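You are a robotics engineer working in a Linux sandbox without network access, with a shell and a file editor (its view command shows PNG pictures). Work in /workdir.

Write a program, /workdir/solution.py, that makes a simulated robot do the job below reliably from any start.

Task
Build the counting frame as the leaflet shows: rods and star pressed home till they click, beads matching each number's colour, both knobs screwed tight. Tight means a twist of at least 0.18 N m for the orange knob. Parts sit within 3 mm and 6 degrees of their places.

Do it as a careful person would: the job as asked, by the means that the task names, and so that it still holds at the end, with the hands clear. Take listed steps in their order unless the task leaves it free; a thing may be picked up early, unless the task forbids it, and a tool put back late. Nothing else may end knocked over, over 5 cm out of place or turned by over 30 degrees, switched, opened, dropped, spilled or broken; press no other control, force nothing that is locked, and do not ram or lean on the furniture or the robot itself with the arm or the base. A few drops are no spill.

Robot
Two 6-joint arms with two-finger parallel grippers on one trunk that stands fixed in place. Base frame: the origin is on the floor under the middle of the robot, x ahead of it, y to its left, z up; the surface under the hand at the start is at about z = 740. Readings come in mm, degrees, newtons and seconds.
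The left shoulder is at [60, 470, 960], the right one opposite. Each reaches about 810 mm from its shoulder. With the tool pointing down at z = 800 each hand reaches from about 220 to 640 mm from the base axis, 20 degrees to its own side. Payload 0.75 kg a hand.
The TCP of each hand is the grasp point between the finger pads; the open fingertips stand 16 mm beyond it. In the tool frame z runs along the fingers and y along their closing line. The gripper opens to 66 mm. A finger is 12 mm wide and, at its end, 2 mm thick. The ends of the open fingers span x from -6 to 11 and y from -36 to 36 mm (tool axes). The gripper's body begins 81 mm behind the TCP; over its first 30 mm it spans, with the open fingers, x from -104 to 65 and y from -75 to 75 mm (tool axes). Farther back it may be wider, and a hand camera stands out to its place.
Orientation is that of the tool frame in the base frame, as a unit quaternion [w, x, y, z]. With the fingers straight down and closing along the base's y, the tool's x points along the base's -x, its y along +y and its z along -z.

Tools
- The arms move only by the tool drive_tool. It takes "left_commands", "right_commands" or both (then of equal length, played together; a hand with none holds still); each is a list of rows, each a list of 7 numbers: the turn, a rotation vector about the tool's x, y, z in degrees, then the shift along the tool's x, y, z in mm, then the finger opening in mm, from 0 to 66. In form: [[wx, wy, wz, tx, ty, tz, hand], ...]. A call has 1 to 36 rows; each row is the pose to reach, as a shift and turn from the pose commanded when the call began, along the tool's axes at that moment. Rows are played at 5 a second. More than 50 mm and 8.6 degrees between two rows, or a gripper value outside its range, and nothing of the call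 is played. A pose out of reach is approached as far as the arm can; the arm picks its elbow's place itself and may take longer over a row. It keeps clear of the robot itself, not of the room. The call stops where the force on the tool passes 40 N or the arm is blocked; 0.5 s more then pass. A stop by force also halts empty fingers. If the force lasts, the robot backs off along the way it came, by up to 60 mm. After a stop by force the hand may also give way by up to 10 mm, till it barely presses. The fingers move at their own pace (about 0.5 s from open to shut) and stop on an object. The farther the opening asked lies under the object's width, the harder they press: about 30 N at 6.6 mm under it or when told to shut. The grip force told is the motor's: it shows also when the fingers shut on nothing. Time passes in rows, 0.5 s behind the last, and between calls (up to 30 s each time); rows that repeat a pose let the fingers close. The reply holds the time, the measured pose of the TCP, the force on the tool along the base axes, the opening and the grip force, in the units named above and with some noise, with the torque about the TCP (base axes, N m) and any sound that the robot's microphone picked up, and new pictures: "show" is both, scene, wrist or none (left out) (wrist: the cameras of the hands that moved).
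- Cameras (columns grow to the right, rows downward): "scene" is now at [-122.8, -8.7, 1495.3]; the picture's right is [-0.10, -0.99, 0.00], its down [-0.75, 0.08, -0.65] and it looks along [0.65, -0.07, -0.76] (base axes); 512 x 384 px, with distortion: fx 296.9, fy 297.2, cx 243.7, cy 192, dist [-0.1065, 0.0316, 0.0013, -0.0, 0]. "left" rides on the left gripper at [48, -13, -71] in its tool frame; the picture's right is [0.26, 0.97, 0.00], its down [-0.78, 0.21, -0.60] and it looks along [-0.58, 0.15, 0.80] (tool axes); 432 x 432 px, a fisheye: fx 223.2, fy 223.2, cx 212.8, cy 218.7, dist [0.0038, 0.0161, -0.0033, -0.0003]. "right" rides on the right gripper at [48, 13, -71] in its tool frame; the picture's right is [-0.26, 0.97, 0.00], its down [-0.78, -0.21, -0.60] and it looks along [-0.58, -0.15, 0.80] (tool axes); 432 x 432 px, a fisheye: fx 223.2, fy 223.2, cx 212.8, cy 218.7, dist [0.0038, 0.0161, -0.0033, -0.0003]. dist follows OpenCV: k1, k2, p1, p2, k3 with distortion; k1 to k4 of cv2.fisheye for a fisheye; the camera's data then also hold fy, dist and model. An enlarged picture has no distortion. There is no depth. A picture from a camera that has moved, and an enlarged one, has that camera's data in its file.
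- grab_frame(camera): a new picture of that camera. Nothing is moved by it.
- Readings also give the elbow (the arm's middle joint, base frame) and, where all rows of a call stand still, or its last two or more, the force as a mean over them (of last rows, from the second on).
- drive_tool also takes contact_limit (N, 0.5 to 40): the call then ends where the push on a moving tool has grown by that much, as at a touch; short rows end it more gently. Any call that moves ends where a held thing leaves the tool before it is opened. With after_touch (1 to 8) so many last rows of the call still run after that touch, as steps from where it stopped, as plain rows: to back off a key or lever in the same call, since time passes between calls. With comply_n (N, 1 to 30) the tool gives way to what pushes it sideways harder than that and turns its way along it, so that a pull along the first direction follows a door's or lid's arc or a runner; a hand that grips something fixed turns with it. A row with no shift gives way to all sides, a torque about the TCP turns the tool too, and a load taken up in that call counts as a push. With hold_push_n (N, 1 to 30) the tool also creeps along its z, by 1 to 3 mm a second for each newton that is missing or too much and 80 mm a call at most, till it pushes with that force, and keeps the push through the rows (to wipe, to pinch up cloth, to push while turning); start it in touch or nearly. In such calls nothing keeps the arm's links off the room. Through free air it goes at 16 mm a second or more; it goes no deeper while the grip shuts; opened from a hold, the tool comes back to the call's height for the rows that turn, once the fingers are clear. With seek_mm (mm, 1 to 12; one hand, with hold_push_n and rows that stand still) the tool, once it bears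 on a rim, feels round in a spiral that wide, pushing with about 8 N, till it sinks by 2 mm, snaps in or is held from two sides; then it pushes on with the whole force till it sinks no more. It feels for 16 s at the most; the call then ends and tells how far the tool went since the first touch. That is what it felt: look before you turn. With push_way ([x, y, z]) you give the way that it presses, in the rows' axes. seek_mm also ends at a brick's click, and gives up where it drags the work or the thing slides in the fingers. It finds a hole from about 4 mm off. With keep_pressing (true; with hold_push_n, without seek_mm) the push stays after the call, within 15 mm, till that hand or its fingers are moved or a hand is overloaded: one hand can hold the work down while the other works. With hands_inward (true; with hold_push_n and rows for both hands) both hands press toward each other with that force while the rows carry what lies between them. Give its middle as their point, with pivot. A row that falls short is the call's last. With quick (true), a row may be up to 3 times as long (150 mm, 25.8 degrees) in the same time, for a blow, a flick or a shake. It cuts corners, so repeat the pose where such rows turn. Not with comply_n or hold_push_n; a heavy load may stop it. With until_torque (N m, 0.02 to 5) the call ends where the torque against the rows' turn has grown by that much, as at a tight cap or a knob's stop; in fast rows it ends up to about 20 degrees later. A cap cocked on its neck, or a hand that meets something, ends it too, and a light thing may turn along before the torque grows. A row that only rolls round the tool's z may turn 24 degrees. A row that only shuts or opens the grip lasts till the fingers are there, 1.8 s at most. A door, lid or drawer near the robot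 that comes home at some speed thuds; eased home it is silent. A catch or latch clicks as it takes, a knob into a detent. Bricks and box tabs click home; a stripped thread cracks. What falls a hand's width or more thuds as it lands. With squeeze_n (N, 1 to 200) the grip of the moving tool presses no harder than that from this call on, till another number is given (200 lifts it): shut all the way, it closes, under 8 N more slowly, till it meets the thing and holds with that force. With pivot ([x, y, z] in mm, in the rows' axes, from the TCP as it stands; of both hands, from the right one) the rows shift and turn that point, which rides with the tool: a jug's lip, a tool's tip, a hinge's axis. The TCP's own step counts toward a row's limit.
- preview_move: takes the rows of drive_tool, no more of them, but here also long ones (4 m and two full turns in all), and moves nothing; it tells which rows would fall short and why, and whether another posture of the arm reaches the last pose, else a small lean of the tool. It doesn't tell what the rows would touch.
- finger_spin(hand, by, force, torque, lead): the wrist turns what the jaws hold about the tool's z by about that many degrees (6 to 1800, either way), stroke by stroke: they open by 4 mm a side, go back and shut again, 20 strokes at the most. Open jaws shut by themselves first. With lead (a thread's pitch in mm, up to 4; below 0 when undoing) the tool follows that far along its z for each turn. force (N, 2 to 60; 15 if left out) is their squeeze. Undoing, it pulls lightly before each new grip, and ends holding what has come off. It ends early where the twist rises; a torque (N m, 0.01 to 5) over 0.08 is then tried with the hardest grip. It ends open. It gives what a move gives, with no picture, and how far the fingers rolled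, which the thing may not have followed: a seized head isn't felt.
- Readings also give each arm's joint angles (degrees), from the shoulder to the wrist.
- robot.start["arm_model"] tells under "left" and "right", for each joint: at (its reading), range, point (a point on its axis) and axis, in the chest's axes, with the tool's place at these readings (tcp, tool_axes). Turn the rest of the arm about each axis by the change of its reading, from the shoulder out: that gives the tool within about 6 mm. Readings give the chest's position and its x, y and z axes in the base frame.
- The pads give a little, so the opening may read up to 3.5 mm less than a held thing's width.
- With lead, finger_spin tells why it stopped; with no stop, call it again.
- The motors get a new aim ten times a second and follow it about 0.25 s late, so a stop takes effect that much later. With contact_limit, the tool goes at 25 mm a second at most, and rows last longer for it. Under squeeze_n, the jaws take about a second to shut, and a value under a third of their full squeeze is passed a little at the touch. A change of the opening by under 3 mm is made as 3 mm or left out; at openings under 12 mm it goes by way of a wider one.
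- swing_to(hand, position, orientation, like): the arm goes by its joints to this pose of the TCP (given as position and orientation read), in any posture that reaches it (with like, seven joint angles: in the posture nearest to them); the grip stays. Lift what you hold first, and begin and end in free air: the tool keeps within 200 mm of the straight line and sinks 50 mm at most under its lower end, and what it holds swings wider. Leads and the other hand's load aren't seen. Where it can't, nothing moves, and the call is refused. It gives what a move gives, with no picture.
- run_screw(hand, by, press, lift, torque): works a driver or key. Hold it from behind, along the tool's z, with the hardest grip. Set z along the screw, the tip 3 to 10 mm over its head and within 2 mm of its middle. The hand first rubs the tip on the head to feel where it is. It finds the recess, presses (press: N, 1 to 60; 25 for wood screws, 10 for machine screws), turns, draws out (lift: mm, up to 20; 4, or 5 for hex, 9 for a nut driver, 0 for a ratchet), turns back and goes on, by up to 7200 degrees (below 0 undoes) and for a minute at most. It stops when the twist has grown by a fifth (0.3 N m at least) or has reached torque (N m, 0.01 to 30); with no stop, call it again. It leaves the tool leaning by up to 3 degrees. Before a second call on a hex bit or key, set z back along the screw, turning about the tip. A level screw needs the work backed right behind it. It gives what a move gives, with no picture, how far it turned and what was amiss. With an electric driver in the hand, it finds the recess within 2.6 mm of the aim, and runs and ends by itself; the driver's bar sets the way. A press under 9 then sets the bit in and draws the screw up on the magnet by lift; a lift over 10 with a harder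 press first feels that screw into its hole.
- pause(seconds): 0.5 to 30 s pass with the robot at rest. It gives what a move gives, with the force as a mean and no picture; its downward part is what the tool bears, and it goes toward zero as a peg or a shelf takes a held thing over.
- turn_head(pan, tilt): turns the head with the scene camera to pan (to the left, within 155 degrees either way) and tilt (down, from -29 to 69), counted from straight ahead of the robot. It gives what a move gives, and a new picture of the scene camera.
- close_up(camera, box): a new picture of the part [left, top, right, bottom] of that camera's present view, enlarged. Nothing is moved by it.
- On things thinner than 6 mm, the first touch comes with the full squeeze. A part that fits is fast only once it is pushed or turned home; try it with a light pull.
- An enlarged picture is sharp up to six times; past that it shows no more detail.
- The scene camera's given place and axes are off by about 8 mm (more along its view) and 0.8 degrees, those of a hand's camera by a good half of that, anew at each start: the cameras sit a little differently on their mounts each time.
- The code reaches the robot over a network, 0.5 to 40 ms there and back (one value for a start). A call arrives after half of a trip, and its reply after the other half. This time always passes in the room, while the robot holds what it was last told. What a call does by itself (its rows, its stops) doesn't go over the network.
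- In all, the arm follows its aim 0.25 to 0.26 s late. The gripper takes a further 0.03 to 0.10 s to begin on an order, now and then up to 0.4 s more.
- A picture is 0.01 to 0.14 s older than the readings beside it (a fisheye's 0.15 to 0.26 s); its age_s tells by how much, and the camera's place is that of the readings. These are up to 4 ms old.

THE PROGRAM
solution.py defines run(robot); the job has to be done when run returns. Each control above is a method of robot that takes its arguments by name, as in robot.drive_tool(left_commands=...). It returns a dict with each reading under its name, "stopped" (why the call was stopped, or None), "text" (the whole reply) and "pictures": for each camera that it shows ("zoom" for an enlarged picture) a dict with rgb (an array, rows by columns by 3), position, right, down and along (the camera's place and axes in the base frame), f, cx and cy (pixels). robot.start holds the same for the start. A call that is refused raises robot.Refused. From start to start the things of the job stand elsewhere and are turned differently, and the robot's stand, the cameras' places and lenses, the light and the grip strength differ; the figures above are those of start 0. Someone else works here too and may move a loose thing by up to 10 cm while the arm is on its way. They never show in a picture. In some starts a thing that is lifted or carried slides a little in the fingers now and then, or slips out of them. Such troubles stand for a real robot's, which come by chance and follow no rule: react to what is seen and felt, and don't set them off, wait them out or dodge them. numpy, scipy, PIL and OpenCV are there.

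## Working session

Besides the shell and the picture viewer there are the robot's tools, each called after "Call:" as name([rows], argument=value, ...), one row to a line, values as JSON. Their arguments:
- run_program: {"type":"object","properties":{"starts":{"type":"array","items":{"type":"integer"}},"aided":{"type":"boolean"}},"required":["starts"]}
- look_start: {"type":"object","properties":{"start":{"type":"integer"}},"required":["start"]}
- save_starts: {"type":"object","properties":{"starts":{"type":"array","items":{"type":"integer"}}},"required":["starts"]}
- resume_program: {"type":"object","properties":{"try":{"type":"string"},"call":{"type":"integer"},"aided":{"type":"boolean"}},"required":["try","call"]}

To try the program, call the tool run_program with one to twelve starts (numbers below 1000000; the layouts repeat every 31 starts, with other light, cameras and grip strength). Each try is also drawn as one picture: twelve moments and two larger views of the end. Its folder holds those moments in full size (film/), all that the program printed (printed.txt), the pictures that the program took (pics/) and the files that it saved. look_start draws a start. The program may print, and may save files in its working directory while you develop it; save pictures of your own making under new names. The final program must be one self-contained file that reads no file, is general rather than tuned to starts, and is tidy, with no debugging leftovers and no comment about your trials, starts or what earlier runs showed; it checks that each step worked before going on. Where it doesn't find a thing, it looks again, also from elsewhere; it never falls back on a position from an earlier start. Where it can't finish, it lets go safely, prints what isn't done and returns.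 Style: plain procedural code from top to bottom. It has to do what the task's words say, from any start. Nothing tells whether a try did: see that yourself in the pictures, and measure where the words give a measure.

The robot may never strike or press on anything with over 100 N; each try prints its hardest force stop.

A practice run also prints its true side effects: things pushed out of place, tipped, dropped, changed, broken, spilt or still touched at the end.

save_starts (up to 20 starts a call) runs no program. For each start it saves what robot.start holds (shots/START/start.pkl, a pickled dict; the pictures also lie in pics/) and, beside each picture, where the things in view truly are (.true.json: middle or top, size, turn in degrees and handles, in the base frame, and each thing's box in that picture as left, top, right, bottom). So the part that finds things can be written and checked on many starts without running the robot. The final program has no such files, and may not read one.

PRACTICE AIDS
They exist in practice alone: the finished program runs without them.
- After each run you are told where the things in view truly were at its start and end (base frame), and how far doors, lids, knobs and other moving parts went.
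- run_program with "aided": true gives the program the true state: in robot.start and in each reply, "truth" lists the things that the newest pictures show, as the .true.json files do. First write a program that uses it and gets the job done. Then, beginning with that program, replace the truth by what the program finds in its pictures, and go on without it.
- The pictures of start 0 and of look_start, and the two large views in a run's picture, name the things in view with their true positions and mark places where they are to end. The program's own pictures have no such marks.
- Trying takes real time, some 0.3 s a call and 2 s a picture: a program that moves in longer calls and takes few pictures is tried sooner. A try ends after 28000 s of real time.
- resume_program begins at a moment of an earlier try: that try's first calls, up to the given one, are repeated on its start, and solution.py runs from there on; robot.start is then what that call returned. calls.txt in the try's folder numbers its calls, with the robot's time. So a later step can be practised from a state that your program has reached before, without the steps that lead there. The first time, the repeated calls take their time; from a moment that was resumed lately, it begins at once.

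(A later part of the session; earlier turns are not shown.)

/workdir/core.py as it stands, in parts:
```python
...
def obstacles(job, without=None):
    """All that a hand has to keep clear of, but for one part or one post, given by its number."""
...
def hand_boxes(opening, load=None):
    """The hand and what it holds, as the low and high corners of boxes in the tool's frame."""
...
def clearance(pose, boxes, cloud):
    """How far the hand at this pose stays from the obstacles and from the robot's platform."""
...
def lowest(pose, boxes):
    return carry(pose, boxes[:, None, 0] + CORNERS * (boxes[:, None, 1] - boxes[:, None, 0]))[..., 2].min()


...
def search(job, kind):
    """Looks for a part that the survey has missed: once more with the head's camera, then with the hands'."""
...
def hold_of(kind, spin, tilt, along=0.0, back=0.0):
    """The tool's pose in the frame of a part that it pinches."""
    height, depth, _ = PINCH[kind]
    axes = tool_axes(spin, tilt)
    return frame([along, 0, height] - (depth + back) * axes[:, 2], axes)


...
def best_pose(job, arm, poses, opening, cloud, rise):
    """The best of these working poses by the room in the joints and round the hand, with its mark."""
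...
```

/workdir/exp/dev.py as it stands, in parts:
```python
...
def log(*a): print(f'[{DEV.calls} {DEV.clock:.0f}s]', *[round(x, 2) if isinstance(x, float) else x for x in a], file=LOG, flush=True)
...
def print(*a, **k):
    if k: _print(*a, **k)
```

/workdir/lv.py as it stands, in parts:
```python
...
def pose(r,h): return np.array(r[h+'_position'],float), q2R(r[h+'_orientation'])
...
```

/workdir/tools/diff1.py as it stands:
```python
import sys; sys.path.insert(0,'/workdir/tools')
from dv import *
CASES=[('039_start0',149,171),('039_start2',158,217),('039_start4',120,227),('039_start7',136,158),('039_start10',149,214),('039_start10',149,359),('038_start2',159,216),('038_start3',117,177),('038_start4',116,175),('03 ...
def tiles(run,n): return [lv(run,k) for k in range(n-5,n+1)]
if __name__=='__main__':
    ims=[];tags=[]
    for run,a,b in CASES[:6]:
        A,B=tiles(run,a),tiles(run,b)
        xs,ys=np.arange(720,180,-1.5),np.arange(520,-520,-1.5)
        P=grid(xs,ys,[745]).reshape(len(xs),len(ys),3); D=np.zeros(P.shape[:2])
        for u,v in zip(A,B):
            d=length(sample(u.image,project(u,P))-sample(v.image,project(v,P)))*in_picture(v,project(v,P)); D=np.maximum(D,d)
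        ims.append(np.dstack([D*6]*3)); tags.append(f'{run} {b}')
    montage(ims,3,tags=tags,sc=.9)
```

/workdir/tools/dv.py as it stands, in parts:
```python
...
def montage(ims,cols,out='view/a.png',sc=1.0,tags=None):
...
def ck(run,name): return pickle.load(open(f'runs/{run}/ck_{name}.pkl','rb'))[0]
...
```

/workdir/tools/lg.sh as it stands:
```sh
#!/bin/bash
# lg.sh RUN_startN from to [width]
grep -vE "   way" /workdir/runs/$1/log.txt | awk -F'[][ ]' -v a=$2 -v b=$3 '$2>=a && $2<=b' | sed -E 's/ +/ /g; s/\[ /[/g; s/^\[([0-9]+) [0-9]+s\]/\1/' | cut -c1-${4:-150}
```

```bash
cd /workdir && cat src/c_vision.py | sed -n 1,210p; tools/lg.sh 041_start0 455 520 170
```

```text
# ---------------------------------------------------------------- pictures

WOOD_TINT = np.array([1.0, 0.81, 0.60])
PAINTS = {'purple': (256, 322, 0.28), 'blue': (195, 256, 0.33), 'red': (338, 370, 0.52), 'green': (80, 178, 0.27),
          'orange': (10, 27, 0.72), 'yellow': (36, 60, 0.68)}


def camera_pose(job, camera):
    """Where a camera truly is."""
    if camera is job.scene:
        return camera.given @ stepped(np.eye(4), camera.error)
    return camera.tool @ stepped(camera.mount, camera.error[15:])


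def look(job, camera, points, margin=0.0):
    """An enlarged picture that takes in these points and a margin in mm round them."""
    if camera is not job.scene:
        wait(camera)
    lens, local = camera.lens, carry(inverse(camera_pose(job, camera)), np.reshape(points, (-1, 3)))
    radius = np.minimum(np.arctan2(length(local[:, :2]), local[:, 2]), 1.0)
    if lens.get('model') != 'fisheye':
        radius = np.tan(radius) * (1 + lens.get('dist', [0])[0] * np.tan(radius) ** 2 * 0.8)
    pixels = unit(local[:, :2]) * radius[:, None] * lens['f'] + [lens['cx'], lens['cy']]
    border = (margin / length(local) * lens['f'])[:, None]
    size = np.array(lens['rgb'].shape[1::-1])
    low = np.clip((pixels - border).min(0), 0, size - 24)
    high = np.clip((pixels + border).max(0), low + 24, size)
    picture = job.robot.close_up(camera=camera.side, box=[*map(int, low), *map(int, high)])['pictures']['zoom']
    joints = None
    if camera is not job.scene:
        camera.joints = joints = backward(camera, picture_pose(picture) @ inverse(camera.mount))
        camera.tool = true_tool(camera, joints)
    return new_view(camera, picture['rgb'], picture['f'], [picture['cx'], picture['cy']], camera_pose(job, camera), joints)


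def new_view(camera, rgb, focal, centre, pose, joints):
    image = cv2.GaussianBlur(rgb.astype(np.float32), (0, 0), 0.7)
    if camera.balance is None:
        camera.balance = colour_balance(image)
    return Record(camera=camera, image=image * camera.balance, focal=focal, centre=np.array(centre), pose=pose, joints=joints)


def colour_balance(image):
    """The gains that give the wood in a picture its usual tint."""
    hue, saturation, value = np.moveaxis(cv2.cvtColor(image / 255, cv2.COLOR_RGB2HSV), -1, 0)
    wood = image[(hue > 12) & (hue < 75) & (saturation > 0.15) & (value > 0.3) & (value < 0.98)]
    if len(wood) < 1000:
        return np.ones(3, np.float32)
    gains = WOOD_TINT / np.median(wood / wood[:, :1], 0)
    return (gains / gains.mean()).astype(np.float32)


def painted(colours, paint, depth=1.0):
    """Which of these colours are of this paint. Less depth admits the paler shades of a glossy flank."""
    hue, saturation, value = np.moveaxis(cv2.cvtColor(np.ascontiguousarray(colours / 255), cv2.COLOR_RGB2HSV), -1, 0)
    low, high, least = PAINTS[paint]
    return ((hue - low) % 360 < high - low) & (saturation > least * depth) & (saturation * value > (0.3 if least > 0.6 else 0.08) * depth)


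def project(view, points):
    local = carry(inverse(view.pose), points)
    return local[..., :2] / np.maximum(local[..., 2:], 1.0) * view.focal + view.centre


def in_picture(view, pixels, border=2):
    return np.all((pixels > border) & (pixels < np.array(view.image.shape[1::-1]) - 1 - border), -1)


def sample(image, pixels):
    pixels = pixels.astype(np.float32)
    return cv2.remap(image, pixels[..., 0], pixels[..., 1], cv2.INTER_LINEAR, borderMode=cv2.BORDER_REPLICATE)


def all_pixels(view):
    return np.moveaxis(np.indices(view.image.shape[:2])[::-1], 0, -1)


def on_level(view, pixels, height):
    """Where the rays through these pixels meet a level plane."""
    flat = (np.reshape(pixels, (-1, 2)) - view.centre) / view.focal
    rays = np.c_[flat, np.ones(len(flat))] @ view.pose[:3, :3].T
    return view.pose[:3, 3] + rays * ((height - view.pose[2, 3]) / np.minimum(rays[:, 2], -1e-3))[:, None]


def patches(view, mask, height, least, most):
    """The middles, on a level plane, of the patches of a mask that show so many square mm to the camera."""
    _, _, stats, middles = cv2.connectedComponentsWithStats(mask.astype(np.uint8))
    places = on_level(view, middles[1:], height)
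    local = carry(inverse(view.pose), places)
    area = stats[1:, 4] * (local[:, 2] / view.focal) ** 2 * local[:, 2] / length(local)
    return places[(area > least) & (area < most)]


# ---------------------------------------------------------------- fitting shapes to pictures
# A shape is a function of the eye's place in the thing's own frame. It gives the outlines seen from
# there as (points, tangents, kind), running counter-clockwise. The kind is a paint, 'hole', 'steel', 'wood' or 'any'.

def ring(middle, radius, count=16):
    angles = np.arange(count) * 2 * np.pi / count
    spokes = np.c_[np.cos(angles), np.sin(angles), np.zeros(count)]
    return middle + radius * spokes, np.cross(UP, spokes)


def lathe(profile, middle=(0.0, 0.0, 0.0)):
    """Points on the body that a profile of (radius, height) sweeps out round an upright axis."""
    return np.vstack([ring(np.add(middle, UP * height), radius, 48)[0] for radius, height in profile])


def silhouette(bodies, eye, spacing):
    """The outline of convex bodies taken together; each is a cloud of points."""
    middle = np.vstack(bodies).mean(0)
    toward = unit(eye - middle)
    across = unit(np.cross(toward, [0.31, 0.57, 0.11]))

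    def flat(points):
        return (points - eye) @ np.c_[across, np.cross(toward, across)] * (length(eye - middle) / ((eye - points) @ toward))[:, None]

    hulls = [body[cv2.convexHull(flat(body).astype(np.float32), returnPoints=False)[:, 0]] for body in bodies]
    rims = [np.roll(flat(hull), -1, 0) - flat(hull) for hull in hulls]
    pieces = []
    for hull, rim in zip(hulls, rims):
        run = np.append(0, np.cumsum(length(rim)))
        marks = np.arange(spacing / 2, min(run[-1], 1000), spacing)
        side = np.searchsorted(run, marks) - 1
        sides = (np.roll(hull, -1, 0) - hull)[side]
        points = hull[side] + sides * ((marks - run[side]) / length(rim)[side])[:, None]
        free = np.ones(len(points), bool)
        for other, other_rim in zip(hulls, rims):
            if other is not hull:
                outward = unit(other_rim[:, ::-1] * [1, -1])
                free &= np.sum((flat(points)[:, None] - flat(other)) * outward, -1).max(1) > 0.8
        pieces.append((points[free], unit(sides[free])))
    return tuple(map(np.vstack, zip(*pieces)))


def find_edges(view, points, tangents, kind, reach):
    """Seeks the edge across each outline point. Gives the outward normals, how far out the edges lie,
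    which were found, which are in the picture, and the size of a pixel there."""
    rays = points - view.pose[:3, 3]
    normals = unit(np.cross(rays, tangents))
    pixel = np.maximum(rays @ view.pose[:3, 2], 1.0) / view.focal
    stride = max(reach, 2.5 * np.median(pixel)) / 12
    gap = int(np.clip(np.ceil(1.2 * np.median(pixel) / stride), 1, 6))
    skirt = 2 * gap + 1
    offsets = np.arange(-12 - skirt, 13 + skirt) * stride
    across = points[:, None] + offsets[:, None] * normals[:, None]
    smear = tangents * np.maximum(pixel, 0.6 if kind == 'wood' else 0.0)[:, None]
    colours = sum(sample(view.image, project(view, across + way * smear[:, None])) for way in (-1, 0, 1)) / 3
    inner, outer = colours[:, :25], colours[:, -25:]
    rise = colours[:, skirt + gap:skirt + gap + 25] - colours[:, skirt - gap:skirt - gap + 25]
    strength = length(rise)
    if kind in PAINTS:
        fitting = painted(inner, kind, 0.65) & ~painted(outer, kind, 0.8)
    elif kind == 'hole':
        fitting = inner.sum(-1) < 0.62 * outer.sum(-1)
    elif kind == 'steel':
        fitting = (inner[..., 0] < 1.3 * inner[..., 2] + 10) & (outer[..., 0] > 1.2 * outer[..., 2])
    else:
        fitting = (inner.sum(-1) > 150) & (inner[..., 0] > 1.12 * inner[..., 2]) | (kind == 'any')
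    peak = (strength[:, 1:-1] >= strength[:, :-2]) & (strength[:, 1:-1] >= strength[:, 2:]) & fitting[:, 1:-1]
    score = np.sqrt(strength[:, 1:-1]) * peak * np.exp(-0.5 * (np.arange(-11, 12) / 11) ** 2)
    best, each = score.argmax(1) + 1, np.arange(len(points))
    before, top, after = (strength[each, best + way] for way in (-1, 0, 1))
    found = peak[each, best - 1] & (top > (5 if kind == 'wood' else 12))
    distance = (best - 12 + 0.5 * (before - after) / np.minimum(before - 2 * top + after, -1e-6)) * stride
    shown = in_picture(view, project(view, points), 4)
    return normals, np.where(found, distance, 0.0), found & shown, shown, pixel


def new_part(shape, pose, spread):
    """A thing to be fitted: its shape, its expected pose and how far it may be from that."""
    return Record(shape=shape, pose=pose, spread=np.array(spread, float), support=0.0, count=0)


def gather_edges(view, part, reach):
    """Points on the edges found for a part, with their normals and weights, and how many were sought."""
    rows, sought = [np.zeros((0, 8))], 0
    for points, tangents, kind in part.shape(carry(inverse(part.pose), view.pose[:3, 3])):
        if not len(points):
            continue
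        points = carry(part.pose, points)
        normals, distance, found, shown, pixel = find_edges(view, points, tangents @ part.pose[:3, :3].T, kind, reach)
        noise = np.hypot(0.12, 0.4 * pixel) * (1.5 if kind == 'wood' else 1.0)
        rows.append(np.c_[points, normals, distance, noise][found])
        sought += shown.sum()
    return np.vstack(rows), sought


def fit(views, part, reaches=(4.0, 2.0, 1.0)):
    """Moves a part till its outlines lie on the edges in the views, and notes how well they do."""
    expected, prior = part.pose, np.diag(part.spread ** -2.0)
    for reach in reaches:
        gathered = [gather_edges(view, part, reach) for view in views]
        edges = np.vstack([rows for rows, _ in gathered])
        normals, distance, noise = edges[:, 3:6], edges[:, 6], edges[:, 7]
        slopes = np.c_[normals, np.radians(np.cross(edges[:, :3] - part.pose[:3, 3], normals))]
        pull, step = prior @ step_between(part.pose, expected), np.zeros(6)
        for tolerance in np.geomspace(reach, reach / 8, 6):
            weights = 1 / (1 + ((distance - slopes @ step) / np.maximum(tolerance, 1.5 * noise)) ** 2) ** 2 / (2 * noise) ** 2
            part.certainty = slopes.T @ (slopes * weights[:, None])
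            step = np.linalg.solve(part.certainty + prior, slopes.T @ (weights * distance) + pull)
        part.pose = stepped(part.pose, step)
    part.count = int(np.sum(np.abs(distance - slopes @ step) < 2.5 * noise))
    part.support = part.count / max(sum(sought for _, sought in gathered), 1)
    return part
458 frame 1.0 198 198 [0. 0. 0.] [-0.3 0.01 -0.29 -0.09 -0.12 0.01]
459 seated green 0.52 35 [-0.16 0.45 -0.58 -0.01 -0.24 -0. ]
459 CHECKPOINT the_top_rail
459 plans rail 2.62 2.62 None
459 PICK rail right 2.62 46.0 [41.76 53.01 62.51 -9.13 70.21 63.7 ] tilt 11.65 [518.91 -167.54 756.94]
464 look rail support 1.0 147 step [-0.88 -0.6 -0.61 -0.16 0.23 0.05]
465 settle [-1.52 0.32 -0.06 -0. 0. 0.03]
466 grip 27.0 [1.61 -0.24 -0.03 0.09 -0.06 -0.03] 30.3
467 * drive_tool stopped in row 7 (right hand): the held thing left the tool; the commanded pose is now the measured one
467 MISHAP stopped in row 7 (right hand): the held thing left the tool; the commanded pose is now the measured one
481 survey [('rail', 516, -169, 757, 1.0, 0.98), ('knob', 514, -335, 755, 1.0, 1.0), ('knob', 457, -312, 755, 1.0, 0.97), ('star', 619, -315, 749, 1.0, 0.99)]
481 plans rail 1.99 1.99 None
481 PICK rail right 1.99 46.0 [42. 52.53 63.6 -9.72 70.19 62.26] tilt 12.44 [516.01 -168.68 756.83]
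485 look rail support 1.0 148 step [-1.1 -0.71 -0.65 -0.55 0.37 0. ]
486 settle [-1.1 0.28 1.56 -0. -0. -0.1 ]
487 grip 27.0 [1.02 -0.3 -1.45 0.08 0.17 0.1 ] 30.4
488 hover 2.8 [60.29 29.02 77.98 0.04 70.96 -29.89]
489 * drive_tool stopped in row 12 (right hand): the held thing left the tool; the commanded pose is now the measured one
489 MISHAP stopped in row 12 (right hand): the held thing left the tool; the commanded pose is now the measured one
503 survey [('rail', 500, -390, 758, 1.0, 0.63), ('knob', 514, -335, 755, 1.0, 1.0), ('knob', 457, -312, 756, 1.0, 0.98), ('star', 620, -315, 749, 1.0, 0.98)]
506 frame 0.96 270 281 [0. 0. 0.] [-0.36 -0.16 0.09 0.02 0.01 -0.07]
507 look rail support 0.31 48 step [-3.28 -16.96 -1.33 9.36 -4.97 2.25]
508 look rail support 0.28 54 step [10.08 4.93 -5.89 -1.86 -2.14 -0.56]
508 NOT THERE rail
```

```bash
cd /workdir && cat > tools/rail3.py <<'E'
import sys; sys.path.insert(0,'/workdir/tools')
from diff1 import *
run='041_start0'
T=tiles(run,503)
print([ (v.number,v.image.shape, round(v.focal)) for v in T])
montage([T[i].image for i in (0,1,3,5)],2,sc=1.2)
E
python3 tools/rail3.py; cat runs/041_start0/calls.txt | sed -n 464,470p | cut -c1-200; ls runs/041_start0 runs/041_start0/film
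```

```text
[(498, (384, 512, 3), 1231), (499, (384, 512, 3), 1101), (500, (384, 512, 3), 1130), (501, (384, 512, 3), 924), (502, (384, 512, 3), 935), (503, (384, 512, 3), 959)]
464 733.7 s close_up
465 736.8 s drive_tool
466 738.0 s drive_tool
467 739.9 s drive_tool
468 740.8 s drive_tool
469 742.4 s drive_tool
470 744.5 s drive_tool
runs/041_start0:
calls.txt
ck_blue_bead_1.pkl
ck_blue_bead_2.pkl
ck_green_bead_1.pkl
ck_green_bead_2.pkl
ck_green_bead_3.pkl
ck_green_bead_4.pkl
ck_purple_bead_1.pkl
ck_red_bead_1.pkl
ck_red_bead_2.pkl
ck_red_bead_3.pkl
ck_rod_1.pkl
ck_rod_2.pkl
ck_rod_3.pkl
ck_rod_4.pkl
ck_the_top_rail.pkl
film
film.png
fits.pkl
frames.pkl
log.txt
pics
printed.txt
solution.py
v

runs/041_start0/film:
00_0s.png
01_34s.png
02_74s.png
03_111s.png
04_163s.png
05_235s.png
06_292s.png
07_407s.png
08_563s.png
09_694s.png
10_813s.png
11_904s.png
```

View /workdir/view/a.png

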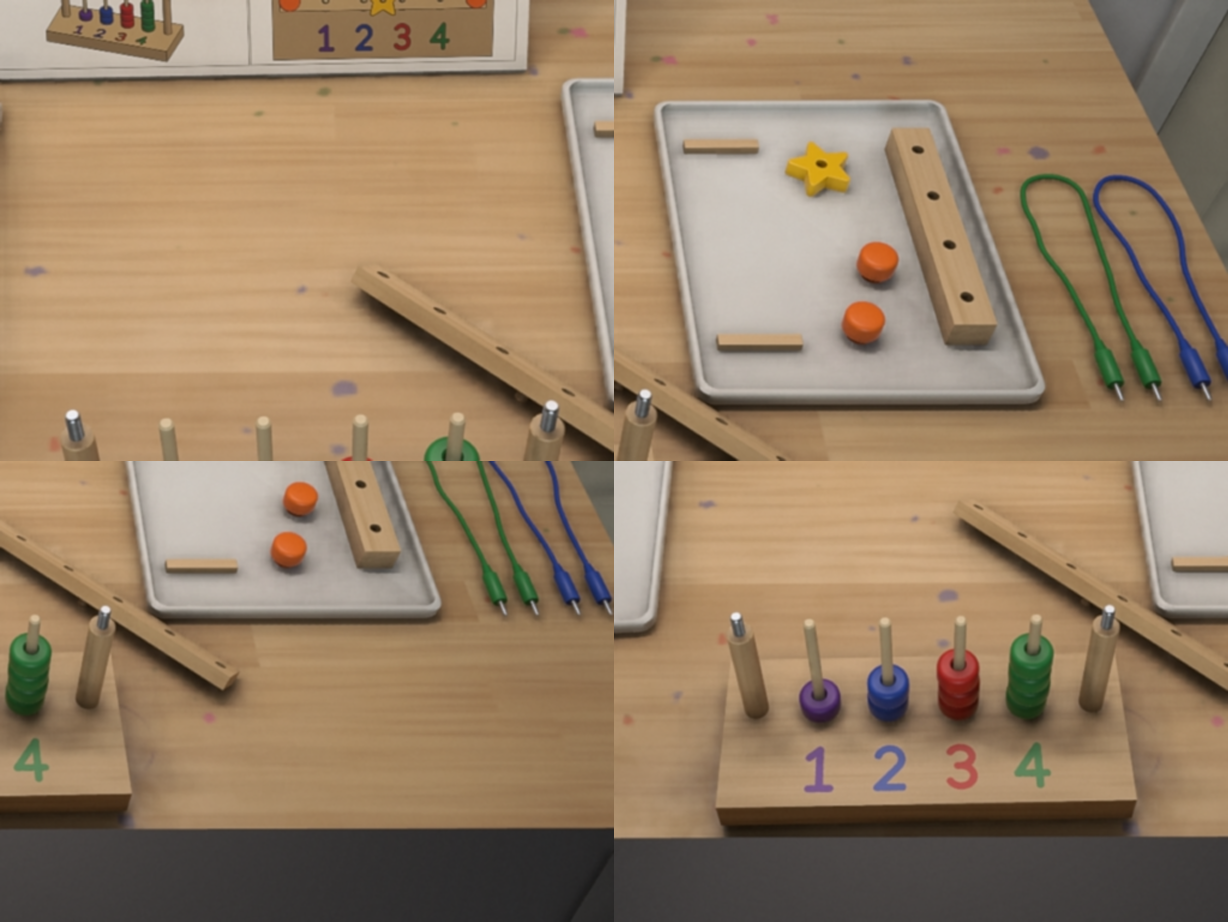

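```bash
cd /workdir && for d in runs/03[2-9]_start* runs/04*_start*; do f=$d/log.txt; [ -f $f ] || continue; n=$(grep -c "MISHAP.*left the tool" $f); if [ $n -gt 0 ]; then echo "$d: $(grep -B12 'MISHAP.*left the tool' $f | grep -E 'PICK|left the tool' | grep -v '\* drive' | awk '{print $1,$3,$4,$5,$7}' | tr '\n' ';' | cut -c1-300)"; fi; done; echo; grep -h "PICK rail" runs/03[2-9]_start*/log.txt runs/04*/log.txt | cut -c1-170 | tail -30
```

```text
runs/035_start3: [665 MISHAP stopped in 4;
runs/037_start1: [193 MISHAP stopped in 13;
runs/038_start10: [133 PICK rod right 26.0;[144 MISHAP the held left;[180 PICK purple left 48.0;[190 MISHAP the held left;[193 PICK blue left 48.0;[203 MISHAP the held left;[218 PICK green left 48.0;[228 MISHAP the held left;[231 PICK green left 48.0;[241 MISHAP the held left;[253 PICK knob right 46.0;[267 MISHAP the
runs/038_start2: [159 PICK rod right 26.0;[168 MISHAP the held left;[171 PICK rod right 26.0;[180 MISHAP the held left;[183 PICK rod right 26.0;[192 MISHAP the held left;[195 PICK rod right 26.0;[204 MISHAP the held left;[216 PICK purple left 48.0;[226 MISHAP the held left;[229 PICK blue left 48.0;[239 MISHAP the he
runs/038_start3: [117 PICK rod right 26.0;[127 MISHAP the held left;[130 PICK rod right 26.0;[140 MISHAP the held left;[143 PICK rod right 26.0;[153 MISHAP the held left;[156 PICK rod right 26.0;[165 MISHAP the held left;[183 PICK blue left 48.0;[195 MISHAP the held left;[198 PICK red left 48.0;[208 MISHAP the held 
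runs/038_start4: [116 PICK rod right 26.0;[125 MISHAP the held left;[128 PICK rod right 26.0;[137 MISHAP the held left;[140 PICK rod right 26.0;[150 MISHAP the held left;[153 PICK rod right 26.0;[163 MISHAP the held left;[175 PICK purple left 48.0;[184 MISHAP the held left;[187 PICK blue left 48.0;[196 MISHAP the he
runs/038_start7: [130 PICK rod right 26.0;[140 MISHAP the held left;[143 PICK rod right 26.0;[153 MISHAP the held left;[156 PICK rod right 26.0;[166 MISHAP the held left;[169 PICK rod right 26.0;[179 MISHAP the held left;[191 PICK purple left 48.0;[200 MISHAP the held left;[203 PICK blue left 48.0;[213 MISHAP the he
runs/039_start0: [149 PICK rod right 26.0;[158 MISHAP the held left;[209 PICK rod right 26.0;[219 MISHAP the held left;
runs/039_start1: [582 PICK rail right 46.0;[591 MISHAP stopped in 16;
runs/039_start10: [189 PICK rod right 26.0;[201 MISHAP the held left;[334 PICK rod right 26.0;[346 MISHAP the held left;
runs/039_start2: [193 PICK rod right 26.0;[204 MISHAP the held left;
runs/039_start4: [202 PICK rod right 26.0;[214 MISHAP the held left;[280 PICK rod left 26.0;[288 MISHAP stopped in 7;[332 PICK rod left 26.0;[342 MISHAP stopped in 7;[405 MISHAP stopped in 6;
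runs/039_start7: [136 PICK rod right 26.0;[145 MISHAP the held left;[361 PICK rod right 26.0;[370 MISHAP stopped in 7;[487 PICK rod right 26.0;[498 MISHAP stopped in 14;[568 PICK rod right 26.0;[577 MISHAP stopped in 5;[690 MISHAP stopped in 14;[705 MISHAP stopped in 14;
runs/041_start0: [459 PICK rail right 46.0;[467 MISHAP stopped in 7;[481 PICK rail right 46.0;[489 MISHAP stopped in 12;

[431 688s] PICK rail right 4.72 46.0 [26.54 55.18 57.35 -2.96 66.96 27.24] tilt 0.95 [ 563.31 -228.82  756.16]
[527 832s] PICK rail right 5.51 46.0 [39.73 52.59 63.11 -2.   61.66 32.32] tilt 1.85 [ 489.34 -133.38  754.58]
[473 751s] PICK rail right 5.52 46.0 [29.83 52.7  60.89  0.61 64.11 43.81] tilt 2.95 [ 544.26 -197.61  762.39]
[488 759s] PICK rail right 1.88 46.0 [26.68 52.5  61.93 -2.31 63.52 25.04] tilt 0.78 [ 554.71 -229.93  758.98]
[283 401s] PICK rail right 5.63 46.0 [20.88 49.39 68.6  -0.4  60.23 21.52] tilt 0.52 [ 560.78 -283.35  756.99]
[328 479s] PICK rail right 0.22 46.0 [26.35 51.17 63.47  1.32 64.73 27.67] tilt 0.97 [ 548.85 -226.18  759.43]
[275 407s] PICK rail right 5.61 46.0 [16.55 49.28 69.48 -3.14 63.59 16.99] tilt 0.28 [ 569.72 -326.99  758.62]
[286 427s] PICK rail right 5.48 46.0 [26.3  54.29 58.58 -1.7  66.27 26.57] tilt 0.42 [ 561.24 -227.46  758.71]
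[304 450s] PICK rail right 0.58 37.0 [12.92 45.59 74.73 -0.23 59.08 14.9 ] tilt 0.27 [ 565.19 -359.07  759.53]
[582 939s] PICK rail right 3.27 46.0 [12.92 46.8  74.26 -8.4  61.57 16.64] tilt 8.85 [ 565.2  -384.26  760.13]
[435 689s] PICK rail right 4.28 46.0 [26.28 47.85 70.52  3.13 61.48 34.91] tilt 0.65 [ 528.31 -231.07  761.19]
[470 742s] PICK rail right 5.76 46.0 [41.99 49.01 70.1  -1.26 61.93 -0.4 ] tilt 1.05 [ 453.19 -120.49  752.61]
[457 710s] PICK rail right 5.49 46.0 [-0.6  37.35 93.67  8.92 52.04  1.44] tilt 9.02 [ 517.07 -450.45  758.3 ]
[50 48s] PICK rail right 4.49 46.0 [ 50.31  41.21  86.28   3.03  52.83 -51.05] tilt 1.11 [361.51 -93.97 753.49]
[459 721s] PICK rail right 2.62 46.0 [41.76 53.01 62.51 -9.13 70.21 63.7 ] tilt 11.65 [ 518.91 -167.54  756.94]
[481 752s] PICK rail right 1.99 46.0 [42.   52.53 63.6  -9.72 70.19 62.26] tilt 12.44 [ 516.01 -168.68  756.83]
[521 799s] PICK rail right 2.43 46.0 [14.75 35.19 95.18 -9.86 49.44 22.46] tilt 7.92 [ 497.99 -388.69  760.03]
[543 825s] PICK rail right -20.83 37.0 [ 12.2   36.53  94.89 -11.32  47.7   18.18] tilt 8.71 [ 506.05 -409.95  755.57]
[55 53s] PICK rail right 4.52 46.0 [ 50.47  41.49  86.19   1.95  52.44 -49.9 ] tilt 0.38 [363.56 -94.22 751.03]
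[566 894s] PICK rail right 5.32 46.0 [ 24.34  23.38 123.62   2.01  33.71 -68.07] tilt 0.27 [ 367.84 -327.28  750.2 ]
[472 751s] PICK rail right 5.55 46.0 [14.61 47.35 72.24  2.29 60.94 12.7 ] tilt 0.18 [ 565.18 -330.33  757.89]
[468 738s] PICK rail right 1.59 46.0 [ 34.56  56.95  57.98 -29.53  60.22  67.54] tilt 24.91 [ 591.52 -212.56  756.69]
[491 798s] PICK rail right 1.79 46.0 [ 37.26  48.84  68.45  -2.21  66.18 -22.4 ] tilt 6.04 [ 503.22 -120.33  759.81]
[486 764s] PICK rail right 5.57 46.0 [36.85 49.42 70.03  1.01 57.9  36.06] tilt 2.67 [ 484.85 -151.25  752.63]
[503 803s] PICK rail right -3.34 46.0 [28.27 52.   61.55  1.72 67.24 27.03] tilt 0.82 [ 540.72 -207.66  758.08]
[468 750s] PICK rail right -1.98 46.0 [25.79 52.08 61.99 -1.63 64.85 30.77] tilt 0.77 [ 557.14 -238.93  756.97]
[540 849s] PICK rail right 5.62 46.0 [16.59 49.27 69.52 -3.2  63.61 17.07] tilt 0.24 [ 569.45 -326.84  758.87]
[469 734s] PICK rail right 5.59 46.0 [12.97 45.93 74.89 -0.22 58.57 14.93] tilt 0.23 [ 564.89 -358.47  759.73]
[497 799s] PICK rail right 5.49 46.0 [10.6  45.48 76.86 -9.45 61.24  9.97] tilt 7.51 [ 559.77 -400.64  756.32]
[480 766s] PICK rail right 1.84 46.0 [26.68 52.49 61.91 -2.29 63.52 25.06] tilt 0.85 [ 555.   -229.44  759.21]
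```

```bash
cd /workdir && cat exp/drop.py exp/e17.py; grep -c . runs/041_start*/log.txt; grep -H "load rail" runs/041_start*/log.txt runs/039_start*/log.txt runs/037_start*/log.txt| cut -c1-190
```

```text
# fault injection: opens the fingers somewhere along a loaded travel
DROP = Record(armed=False, rng=None, plan={}, count={})
_follow, _travel = follow, travel
def travel(job, arm, goal, opening=None):
    if DROP.rng is None: DROP.rng = np.random.default_rng(int(abs(job.robot.start['left_position'][0] * 1000)))
    if arm.load and length(goal[:2, 3] - arm.tool[:2, 3]) > 120:
        k = arm.load.kind; DROP.count[k] = DROP.count.get(k, 0) + 1
        DROP.armed = DROP.count[k] in DROP.plan.get(k, ())
    _travel(job, arm, goal, opening); DROP.armed = False
def follow(arm, path, opening=None):
    if DROP.armed and len(path) > 4:
        DROP.armed = False
        cut = int(np.clip(DROP.rng.uniform(0.1, 1.05) * len(path), 1, len(path) - 1)); last = arm.joints; cs = []
        for joints in path:
            hang, friction = droop(arm, joints); cs.append(joints - hang + friction * np.clip((joints - last) / 0.1, -1, 1)); last = joints
        play(arm, cs[:cut]); log('INJECTED DROP', arm.load.kind, (arm.tool @ arm.load.grip)[:3, 3])
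        play(arm, [cs[cut - 1]] * 3, arm.width + 12); play(arm, [cs[cut - 1]] * 3, SHUT)
        raise Mishap('the held thing left the tool')
    _follow(arm, path, opening)
_new_job = new_job
def new_job(robot):
    x = robot.start['left_position'][0], robot.start['right_position'][0]
    for (a, b), plan in PLANS.items():
        if abs(a - x[0]) + abs(b - x[1]) < 1.5: DROP.plan = plan
    log('PLAN', DROP.plan)
    return _new_job(robot)
PLANS = {(320.4, 275.2): {'rod': (1, 3), 'purple': (1,), 'red': (2,), 'knob': (1,), 'star': (1,), 'rail': (1,)}, (376.9, 342.2): {'rod': (2,), 'blue': (1,), 'green': (2,), 'knob': (2,), 'star': (1,), 'rail': (1,)}, (324.7, 336.3): {'rod': (4,), 'red': (1, 3), 'green': (4,), 'knob': (3,), 'star': (1,), 'rail': (1,)}, (333.5, 344.2): {'rod': (1,), 'purple': (1,), 'green': (1,), 'knob': (1,), 'star': (1,)}, (325.0, 329.3): {'rod': (3,), 'blue': (2,), 'green': (3,), 'knob': (2,), 'rail': (1,)}, (377.4, 332.4): {'rod': (2, 4), 'red': (2,), 'knob': (1,), 'star': (1,)}}
runs/041_start0/log.txt:382
runs/041_start1/log.txt:557
runs/041_start12/log.txt:495
runs/041_start13/log.txt:484
runs/041_start14/log.txt:511
runs/041_start15/log.txt:469
runs/041_start18/log.txt:504
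runs/041_start19/log.txt:477
runs/041_start3/log.txt:526
runs/041_start7/log.txt:469
runs/041_start8/log.txt:512
runs/041_start9/log.txt:505
runs/041_start1/log.txt:[64 73s] load rail support 0.9 141 1 step [ 1.77  0.44 -0.   -0.08 -0.02  0.23] grip [ 2.34  0.44 11.85]
runs/041_start1/log.txt:[577 913s] load rail support 0.87 137 1 step [ 1.92 -0.08 -0.26 -0.06 -0.2  -0.1 ] grip [ 2.45 -0.08 10.8 ]
runs/041_start12/log.txt:[485 777s] load rail support 0.9 140 1 step [-0.45 -0.07  0.23 -0.03  0.05  0.08] grip [-1.19 -0.07 11.41]
runs/041_start13/log.txt:[485 772s] load rail support 0.71 109 1 step [-0.14  0.08  0.41  0.24 -0.18 -0.06] grip [-0.68  0.08 10.75]
runs/041_start14/log.txt:[504 822s] load rail support 0.86 166 1 step [-0.41 -0.56 -0.04 -0.21 -0.46  0.34] grip [-50.93  -0.56  10.77]
runs/041_start15/log.txt:[501 792s] load rail support 0.88 137 1 step [-0.34 -0.25 -0.32  0.08 -0.59  0.04] grip [-0.68 -0.25 10.9 ]
runs/041_start18/log.txt:[515 830s] load rail support 0.9 138 1 step [ 0.11 -0.14 -0.7   0.04  0.09  0.1 ] grip [-0.12 -0.14 15.67]
runs/041_start19/log.txt:[480 773s] load rail support 0.9 138 1 step [-0.11 -0.11 -0.15 -0.15 -0.18  0.35] grip [ 0.51 -0.11 17.27]
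runs/041_start3/log.txt:[555 877s] load rail support 0.86 131 1 step [ 0.1  -0.99 -0.04  0.09 -0.42  0.1 ] grip [ 0.43 -0.99 10.56]
runs/041_start7/log.txt:[482 758s] load rail support 0.85 132 1 step [ 0.5  -0.22 -0.5  -0.12 -0.32 -0.03] grip [ 1.26 -0.22 11.02]
runs/041_start8/log.txt:[510 825s] load rail support 0.89 133 1 step [-0.36  0.39  0.03 -0.1  -0.26 -0.27] grip [ 0.36  0.39 11.96]
runs/041_start9/log.txt:[492 789s] load rail support 0.89 138 1 step [-1.46 -0.29 -0.05 -0.05  0.04  0.1 ] grip [ 0.59 -0.29 14.95]
runs/039_start11/log.txt:[449 714s] load rail support 0.89 139 1 step [-0.11  0.22 -0.14 -0.13 -0.2  -0.03] grip [ 1.17  0.22 10.04]
runs/039_start16/log.txt:[482 764s] load rail support 0.84 132 1 step [ 0.55  0.01  0.17 -0.09 -0.12  0.09] grip [-0.22  0.01 10.35]
runs/039_start17/log.txt:[469 733s] load rail support 0.91 139 1 step [-0.65 -0.16 -0.04 -0.2  -0.08 -0.  ] grip [-0.05 -0.16 11.16]
runs/037_start1/log.txt:[631 1055s] load rail support 0.62 120 1 step [ 1.72 -0.03 -1.59 -0.04 -0.4   1.03] grip [-35.6   -0.03  45.25]
runs/037_start1/log.txt:[644 1080s] load rail support 0.62 119 1 step [ 0.08  0.56 -0.57 -0.11  0.1  -0.39] grip [-35.52   0.53  44.68]
runs/037_start1/log.txt:[659 1110s] load rail support 0.61 117 1 step [ 0.18 -0.14  0.14  0.03  0.52  0.12] grip [-35.34   0.4   44.82]
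runs/037_start10/log.txt:[520 841s] load rail support 0.87 134 1 step [ 0.16  0.2  -0.59  0.14 -0.24  0.01] grip [ 1.71  0.2  13.42]
runs/037_start11/log.txt:[565 870s] load rail support 0.88 138 1 step [ 0.01  0.2  -0.27 -0.18 -0.13 -0.1 ] grip [-0.23  0.2  11.5 ]
runs/037_start2/log.txt:[487 752s] load rail support 0.87 123 1 step [ 0.03 -0.05 -0.33 -0.07 -0.08  0.15] grip [ 0.7  -0.05 15.34]
runs/037_start4/log.txt:[443 711s] load rail support 0.89 140 1 step [-1.2  -0.49 -0.22 -0.21 -0.13  0.01] grip [ 1.52 -0.49 11.63]
runs/037_start5/log.txt:[540 859s] load rail support 0.88 136 1 step [-0.03 -0.1   0.37  0.19 -0.37  0.15] grip [ 1.31 -0.1  11.89]
runs/037_start6/log.txt:[485 776s] load rail support 0.88 134 1 step [-0.18 -0.08  0.    0.04 -0.07  0.08] grip [ 1.56 -0.08 10.04]
runs/037_start9/log.txt:[501 783s] load rail support 0.89 138 1 step [-1.43 -0.27 -0.27 -0.01 -0.23  0.02] grip [ 0.   -0.27 15.88]
```

```bash
cd /workdir && tools/lg.sh 037_start1 176 194 150 | tail -8; python3 - <<'E'
import re,glob,numpy as np
for d in sorted(glob.glob('runs/037_start*')+glob.glob('runs/039_start1[1367]')+glob.glob('runs/040_start*')+glob.glob('runs/041_start*')):
    out=[]; n=0
    for l in open(d+'/log.txt'):
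        m=re.search(r'\[(\d+) .*load (\w+) .*?step \[([^\]]*)\]',l)
        if m:
            s=np.array(m.group(3).split(),float); n+=1
            if np.linalg.norm(s[:3])>(4 if m.group(2)!='rod' else 9) or abs(s[2])>3: out.append((int(m.group(1)),m.group(2),s[:3].round(1).tolist()))
    print(d[5:],n,out[:5])
E
```

```text
187 post right support 0.67 shift [0.34 -1.49 -1.19] joints [37.81 50.08 37.23 5.99 78.84 -18.45]
188 settle [-1.75 2.1 1.59 0. -0. -0.1 ]
189 settle [0.28 0.06 2.39 -0. -0. 0.22]
190 settle [-1.05 -0.51 2.58 0. -0. 0.15]
191 settle [0.77 0.28 0.1 0. -0. -0.03]
192 grip 17.5 29.8
193 * drive_tool stopped in row 13 (right hand): the held thing left the tool; the commanded pose is now the measured one
193 MISHAP stopped in row 13 (right hand): the held thing left the tool; the commanded pose is now the measured one
037_start1 23 []
037_start10 23 [(223, 'rod', [12.9, -0.0, -1.6])]
037_start11 19 []
037_start2 19 []
037_start4 19 []
037_start5 20 []
037_start6 21 []
037_start9 19 [(226, 'rod', [2.8, -0.2, 5.8]), (259, 'rod', [-1.8, 0.2, -5.6])]
039_start11 19 []
039_start13 3 []
039_start16 19 []
039_start17 19 []
040_start1 4 [(180, 'rod', [1.2, 0.1, -3.4]), (202, 'rod', [-1.6, -0.3, 8.0]), (243, 'rod', [-2.6, -0.4, 8.2])]
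040_start12 4 [(179, 'rod', [-2.6, -0.2, 10.0]), (217, 'rod', [0.7, 0.4, 3.3])]
040_start13 6 [(156, 'rod', [-0.6, -0.3, 4.0]), (192, 'rod', [1.4, -1.4, 5.2]), (240, 'rod', [-1.3, -0.5, 6.5]), (280, 'rod', [1.0, -0.9, 6.6])]
040_start3 5 [(245, 'rod', [0.1, -0.6, -3.1])]
040_start8 6 [(152, 'rod', [0.6, 0.4, -5.0]), (166, 'rod', [1.1, -0.2, 3.6])]
041_start0 14 []
041_start1 21 []
041_start12 20 []
041_start13 19 []
041_start14 20 [(152, 'rod', [0.4, -0.2, -6.2]), (239, 'rod', [-0.0, -0.1, -6.1])]
041_start15 19 []
041_start18 21 []
041_start19 20 []
041_start3 23 []
041_start7 19 []
041_start8 20 []
041_start9 20 [(188, 'rod', [-1.9, 0.8, -10.5])]
```

```bash
cd /workdir && cat > tools/rail4.py <<'E'
import sys; sys.path.insert(0,'/workdir/tools')
from dv import *
import core; core.log=lambda *a:None
for run in ['041_start0','041_start14','041_start18','041_start19','041_start3','041_start9']:
    job=ck(run,'the_top_rail'); rail=[p for p in job.loose if p.kind=='rail'][0]; arm=job.right; cloud=obstacles(job,rail)
    print(run, rail.pose[:3,3], 'x',rail.pose[:3,0],'y',rail.pose[:3,1])
    for along in (0,20,-20,50,-50):
        row=[]
        for back in (0,4.5):
            for gap in (18,9):
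                best=max(((best_pose(job,arm,[rail.pose@hold_of('rail',s,t,along,back)],28+gap,cloud,45),t) for s in (0,180) for t in (0,10,20)),key=lambda p:p[0][0]-p[1]/25)
                (m,p),t=best; b=hand_boxes(28+gap)
                row.append(f'b{back} g{gap} t{t} m{m:.1f} c{clearance(p,b,cloud):.1f} l{lowest(p,b)-job.table:.1f}')
        print('  ',along,' | '.join(row))
E
python3 tools/rail4.py; grep -h -A3 "look rod plain" runs/041_start*/log.txt | grep -h "\] grip" | awk '{print $4}' | sort -n | uniq -c | tr '\n' ' '
```

```text
041_start0 [ 518.91 -167.54  756.94] x [-0.95  0.3  -0.06] y [-0.3  -0.93  0.19]
   0 b0 g18 t0 m-6.2 c-0.1 l6.8 | b0 g9 t10 m-1.9 c1.1 l6.3 | b4.5 g18 t10 m1.0 c3.6 l9.8 | b4.5 g9 t10 m1.3 c5.0 l10.6
   20 b0 g18 t10 m0.4 c1.9 l4.2 | b0 g9 t10 m1.4 c4.7 l5.1 | b4.5 g18 t10 m1.6 c5.9 l8.5 | b4.5 g9 t10 m2.2 c8.1 l9.4
   -20 b0 g18 t0 m-7.0 c-0.1 l8.1 | b0 g9 t0 m-7.1 c-0.1 l8.9 | b4.5 g18 t10 m0.3 c3.3 l11.0 | b4.5 g9 t10 m0.3 c3.3 l11.9
   50 b0 g18 t0 m2.3 c7.9 l3.7 | b0 g9 t0 m2.4 c12.0 l4.6 | b4.5 g18 t0 m2.4 c10.4 l8.1 | b4.5 g9 t0 m2.4 c14.0 l9.0
   -50 b0 g18 t20 m0.1 c3.6 l7.5 | b0 g9 t10 m-5.4 c0.5 l9.5 | b4.5 g18 t20 m0.8 c5.8 l11.5 | b4.5 g9 t20 m0.0 c2.9 l12.4
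041_start14 [ 503.22 -120.33  759.81] x [-0.46 -0.88  0.09] y [ 0.89 -0.46  0.05]
   0 b0 g18 t0 m-9.2 c-1.3 l12.7 | b0 g9 t0 m-9.6 c-1.4 l12.9 | b4.5 g18 t0 m0.1 c3.2 l17.2 | b4.5 g9 t0 m0.1 c3.1 l17.4
   20 b0 g18 t0 m-7.1 c-1.0 l14.5 | b0 g9 t0 m-7.5 c-1.1 l14.8 | b4.5 g18 t0 m1.5 c3.3 l19.0 | b4.5 g9 t0 m1.4 c3.2 l19.2
   -20 b0 g18 t20 m2.6 c8.6 l9.4 | b0 g9 t20 m2.6 c9.5 l9.6 | b4.5 g18 t10 m2.4 c11.2 l15.2 | b4.5 g9 t10 m2.4 c12.5 l15.4
   50 b0 g18 t0 m1.5 c2.8 l17.3 | b0 g9 t0 m2.1 c5.1 l17.5 | b4.5 g18 t0 m2.3 c5.9 l21.8 | b4.5 g9 t0 m2.7 c7.7 l22.0
   -50 b0 g18 t20 m2.2 c30.0 l6.6 | b0 g9 t20 m2.2 c30.0 l6.8 | b4.5 g18 t20 m2.4 c30.0 l10.9 | b4.5 g9 t20 m2.4 c30.0 l11.2
041_start18 [ 540.72 -207.66  758.08] x [ 1.   -0.02 -0.  ] y [ 0.02  1.   -0.01]
   0 b0 g18 t0 m-16.2 c-4.4 l12.9 | b0 g9 t0 m-16.0 c-4.3 l13.0 | b4.5 g18 t0 m-3.9 c0.1 l17.4 | b4.5 g9 t0 m-3.8 c0.2 l17.5
   20 b0 g18 t0 m-17.1 c-4.4 l12.8 | b0 g9 t0 m-17.1 c-4.4 l12.9 | b4.5 g18 t0 m-4.7 c0.0 l17.3 | b4.5 g9 t0 m-4.7 c0.0 l17.4
   -20 b0 g18 t0 m-16.0 c-4.3 l13.0 | b0 g9 t0 m-15.4 c-4.1 l13.1 | b4.5 g18 t0 m-3.6 c0.2 l17.5 | b4.5 g9 t0 m-3.4 c0.3 l17.6
   50 b0 g18 t10 m-20.4 c-5.7 l11.3 | b0 g9 t10 m-21.0 c-5.9 l11.4 | b4.5 g18 t10 m-8.3 c-1.4 l15.7 | b4.5 g9 t10 m-8.4 c-1.4 l15.8
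   -50 b0 g18 t0 m-15.7 c-4.2 l13.1 | b0 g9 t0 m-14.3 c-3.7 l13.2 | b4.5 g18 t0 m-3.3 c0.3 l17.6 | b4.5 g9 t0 m-2.7 c0.5 l17.7
041_start19 [ 557.14 -238.93  756.97] x [-1.    0.03 -0.01] y [-0.03 -1.    0.01]
   0 b0 g18 t0 m-8.8 c-1.7 l11.5 | b0 g9 t0 m-20.0 c-5.7 l11.5 | b4.5 g18 t0 m-2.6 c0.6 l16.0 | b4.5 g9 t0 m-8.3 c-1.5 l16.0
   20 b0 g18 t0 m-8.6 c-1.6 l11.3 | b0 g9 t0 m-20.2 c-5.8 l11.3 | b4.5 g18 t0 m-2.7 c0.6 l15.8 | b4.5 g9 t0 m-8.7 c-1.6 l15.8
   -20 b0 g18 t0 m-9.7 c-1.7 l11.6 | b0 g9 t0 m-20.5 c-5.7 l11.7 | b4.5 g18 t0 m-3.0 c0.7 l16.1 | b4.5 g9 t0 m-8.4 c-1.3 l16.2
   50 b0 g18 t0 m-8.2 c-1.4 l11.0 | b0 g9 t0 m-20.2 c-5.8 l11.1 | b4.5 g18 t0 m-2.9 c0.5 l15.5 | b4.5 g9 t0 m-9.3 c-1.8 l15.6
   -50 b0 g18 t10 m-10.1 c-1.9 l10.4 | b0 g9 t10 m-21.9 c-6.2 l10.5 | b4.5 g18 t10 m-4.2 c0.1 l14.8 | b4.5 g9 t10 m-9.8 c-1.9 l14.9
041_start3 [ 569.45 -326.84  758.87] x [-1.   -0.01 -0.  ] y [ 0.01 -1.   -0.  ]
   0 b0 g18 t0 m2.8 c10.0 l13.1 | b0 g9 t0 m2.8 c14.4 l13.1 | b4.5 g18 t0 m2.8 c11.1 l17.6 | b4.5 g9 t0 m2.8 c15.3 l17.6
   20 b0 g18 t0 m2.8 c10.0 l13.1 | b0 g9 t0 m2.8 c14.5 l13.1 | b4.5 g18 t0 m2.8 c11.2 l17.6 | b4.5 g9 t0 m2.8 c15.4 l17.6
   -20 b0 g18 t0 m2.8 c9.9 l13.2 | b0 g9 t0 m2.8 c14.3 l13.2 | b4.5 g18 t0 m2.8 c11.0 l17.7 | b4.5 g9 t0 m2.8 c15.3 l17.7
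   50 b0 g18 t0 m2.8 c10.2 l12.9 | b0 g9 t0 m2.8 c14.7 l12.9 | b4.5 g18 t0 m2.8 c11.3 l17.4 | b4.5 g9 t0 m2.8 c15.5 l17.4
   -50 b0 g18 t10 m2.7 c9.7 l11.9 | b0 g9 t10 m2.7 c13.1 l11.9 | b4.5 g18 t10 m2.7 c10.6 l16.3 | b4.5 g9 t10 m2.7 c14.9 l16.3
041_start9 [ 555.   -229.44  759.21] x [-1.  0. -0.] y [-0.   -1.   -0.01]
   0 b0 g18 t0 m-6.8 c-0.9 l13.8 | b0 g9 t0 m-15.1 c-4.0 l13.8 | b4.5 g18 t0 m1.3 c2.1 l18.3 | b4.5 g9 t0 m-2.9 c0.5 l18.3
   20 b0 g18 t0 m-7.0 c-1.0 l13.7 | b0 g9 t0 m-15.4 c-4.1 l13.7 | b4.5 g18 t0 m1.3 c2.0 l18.2 | b4.5 g9 t0 m-3.2 c0.4 l18.2
   -20 b0 g18 t0 m-7.4 c-0.9 l13.9 | b0 g9 t0 m-15.7 c-3.9 l13.9 | b4.5 g18 t0 m0.6 c2.2 l18.4 | b4.5 g9 t0 m-3.4 c0.6 l18.4
   50 b0 g18 t0 m-7.3 c-1.1 l13.5 | b0 g9 t0 m-15.8 c-4.2 l13.6 | b4.5 g18 t0 m1.0 c1.9 l18.0 | b4.5 g9 t0 m-3.6 c0.2 l18.1
   -50 b0 g18 t20 m-8.0 c-1.3 l11.3 | b0 g9 t20 m-17.9 c-4.9 l11.4 | b4.5 g18 t10 m-1.5 c1.2 l17.0 | b4.5 g9 t10 m-6.9 c-0.8 l17.0
     14 6.5      14 6.6      11 6.7       3 6.8 
```

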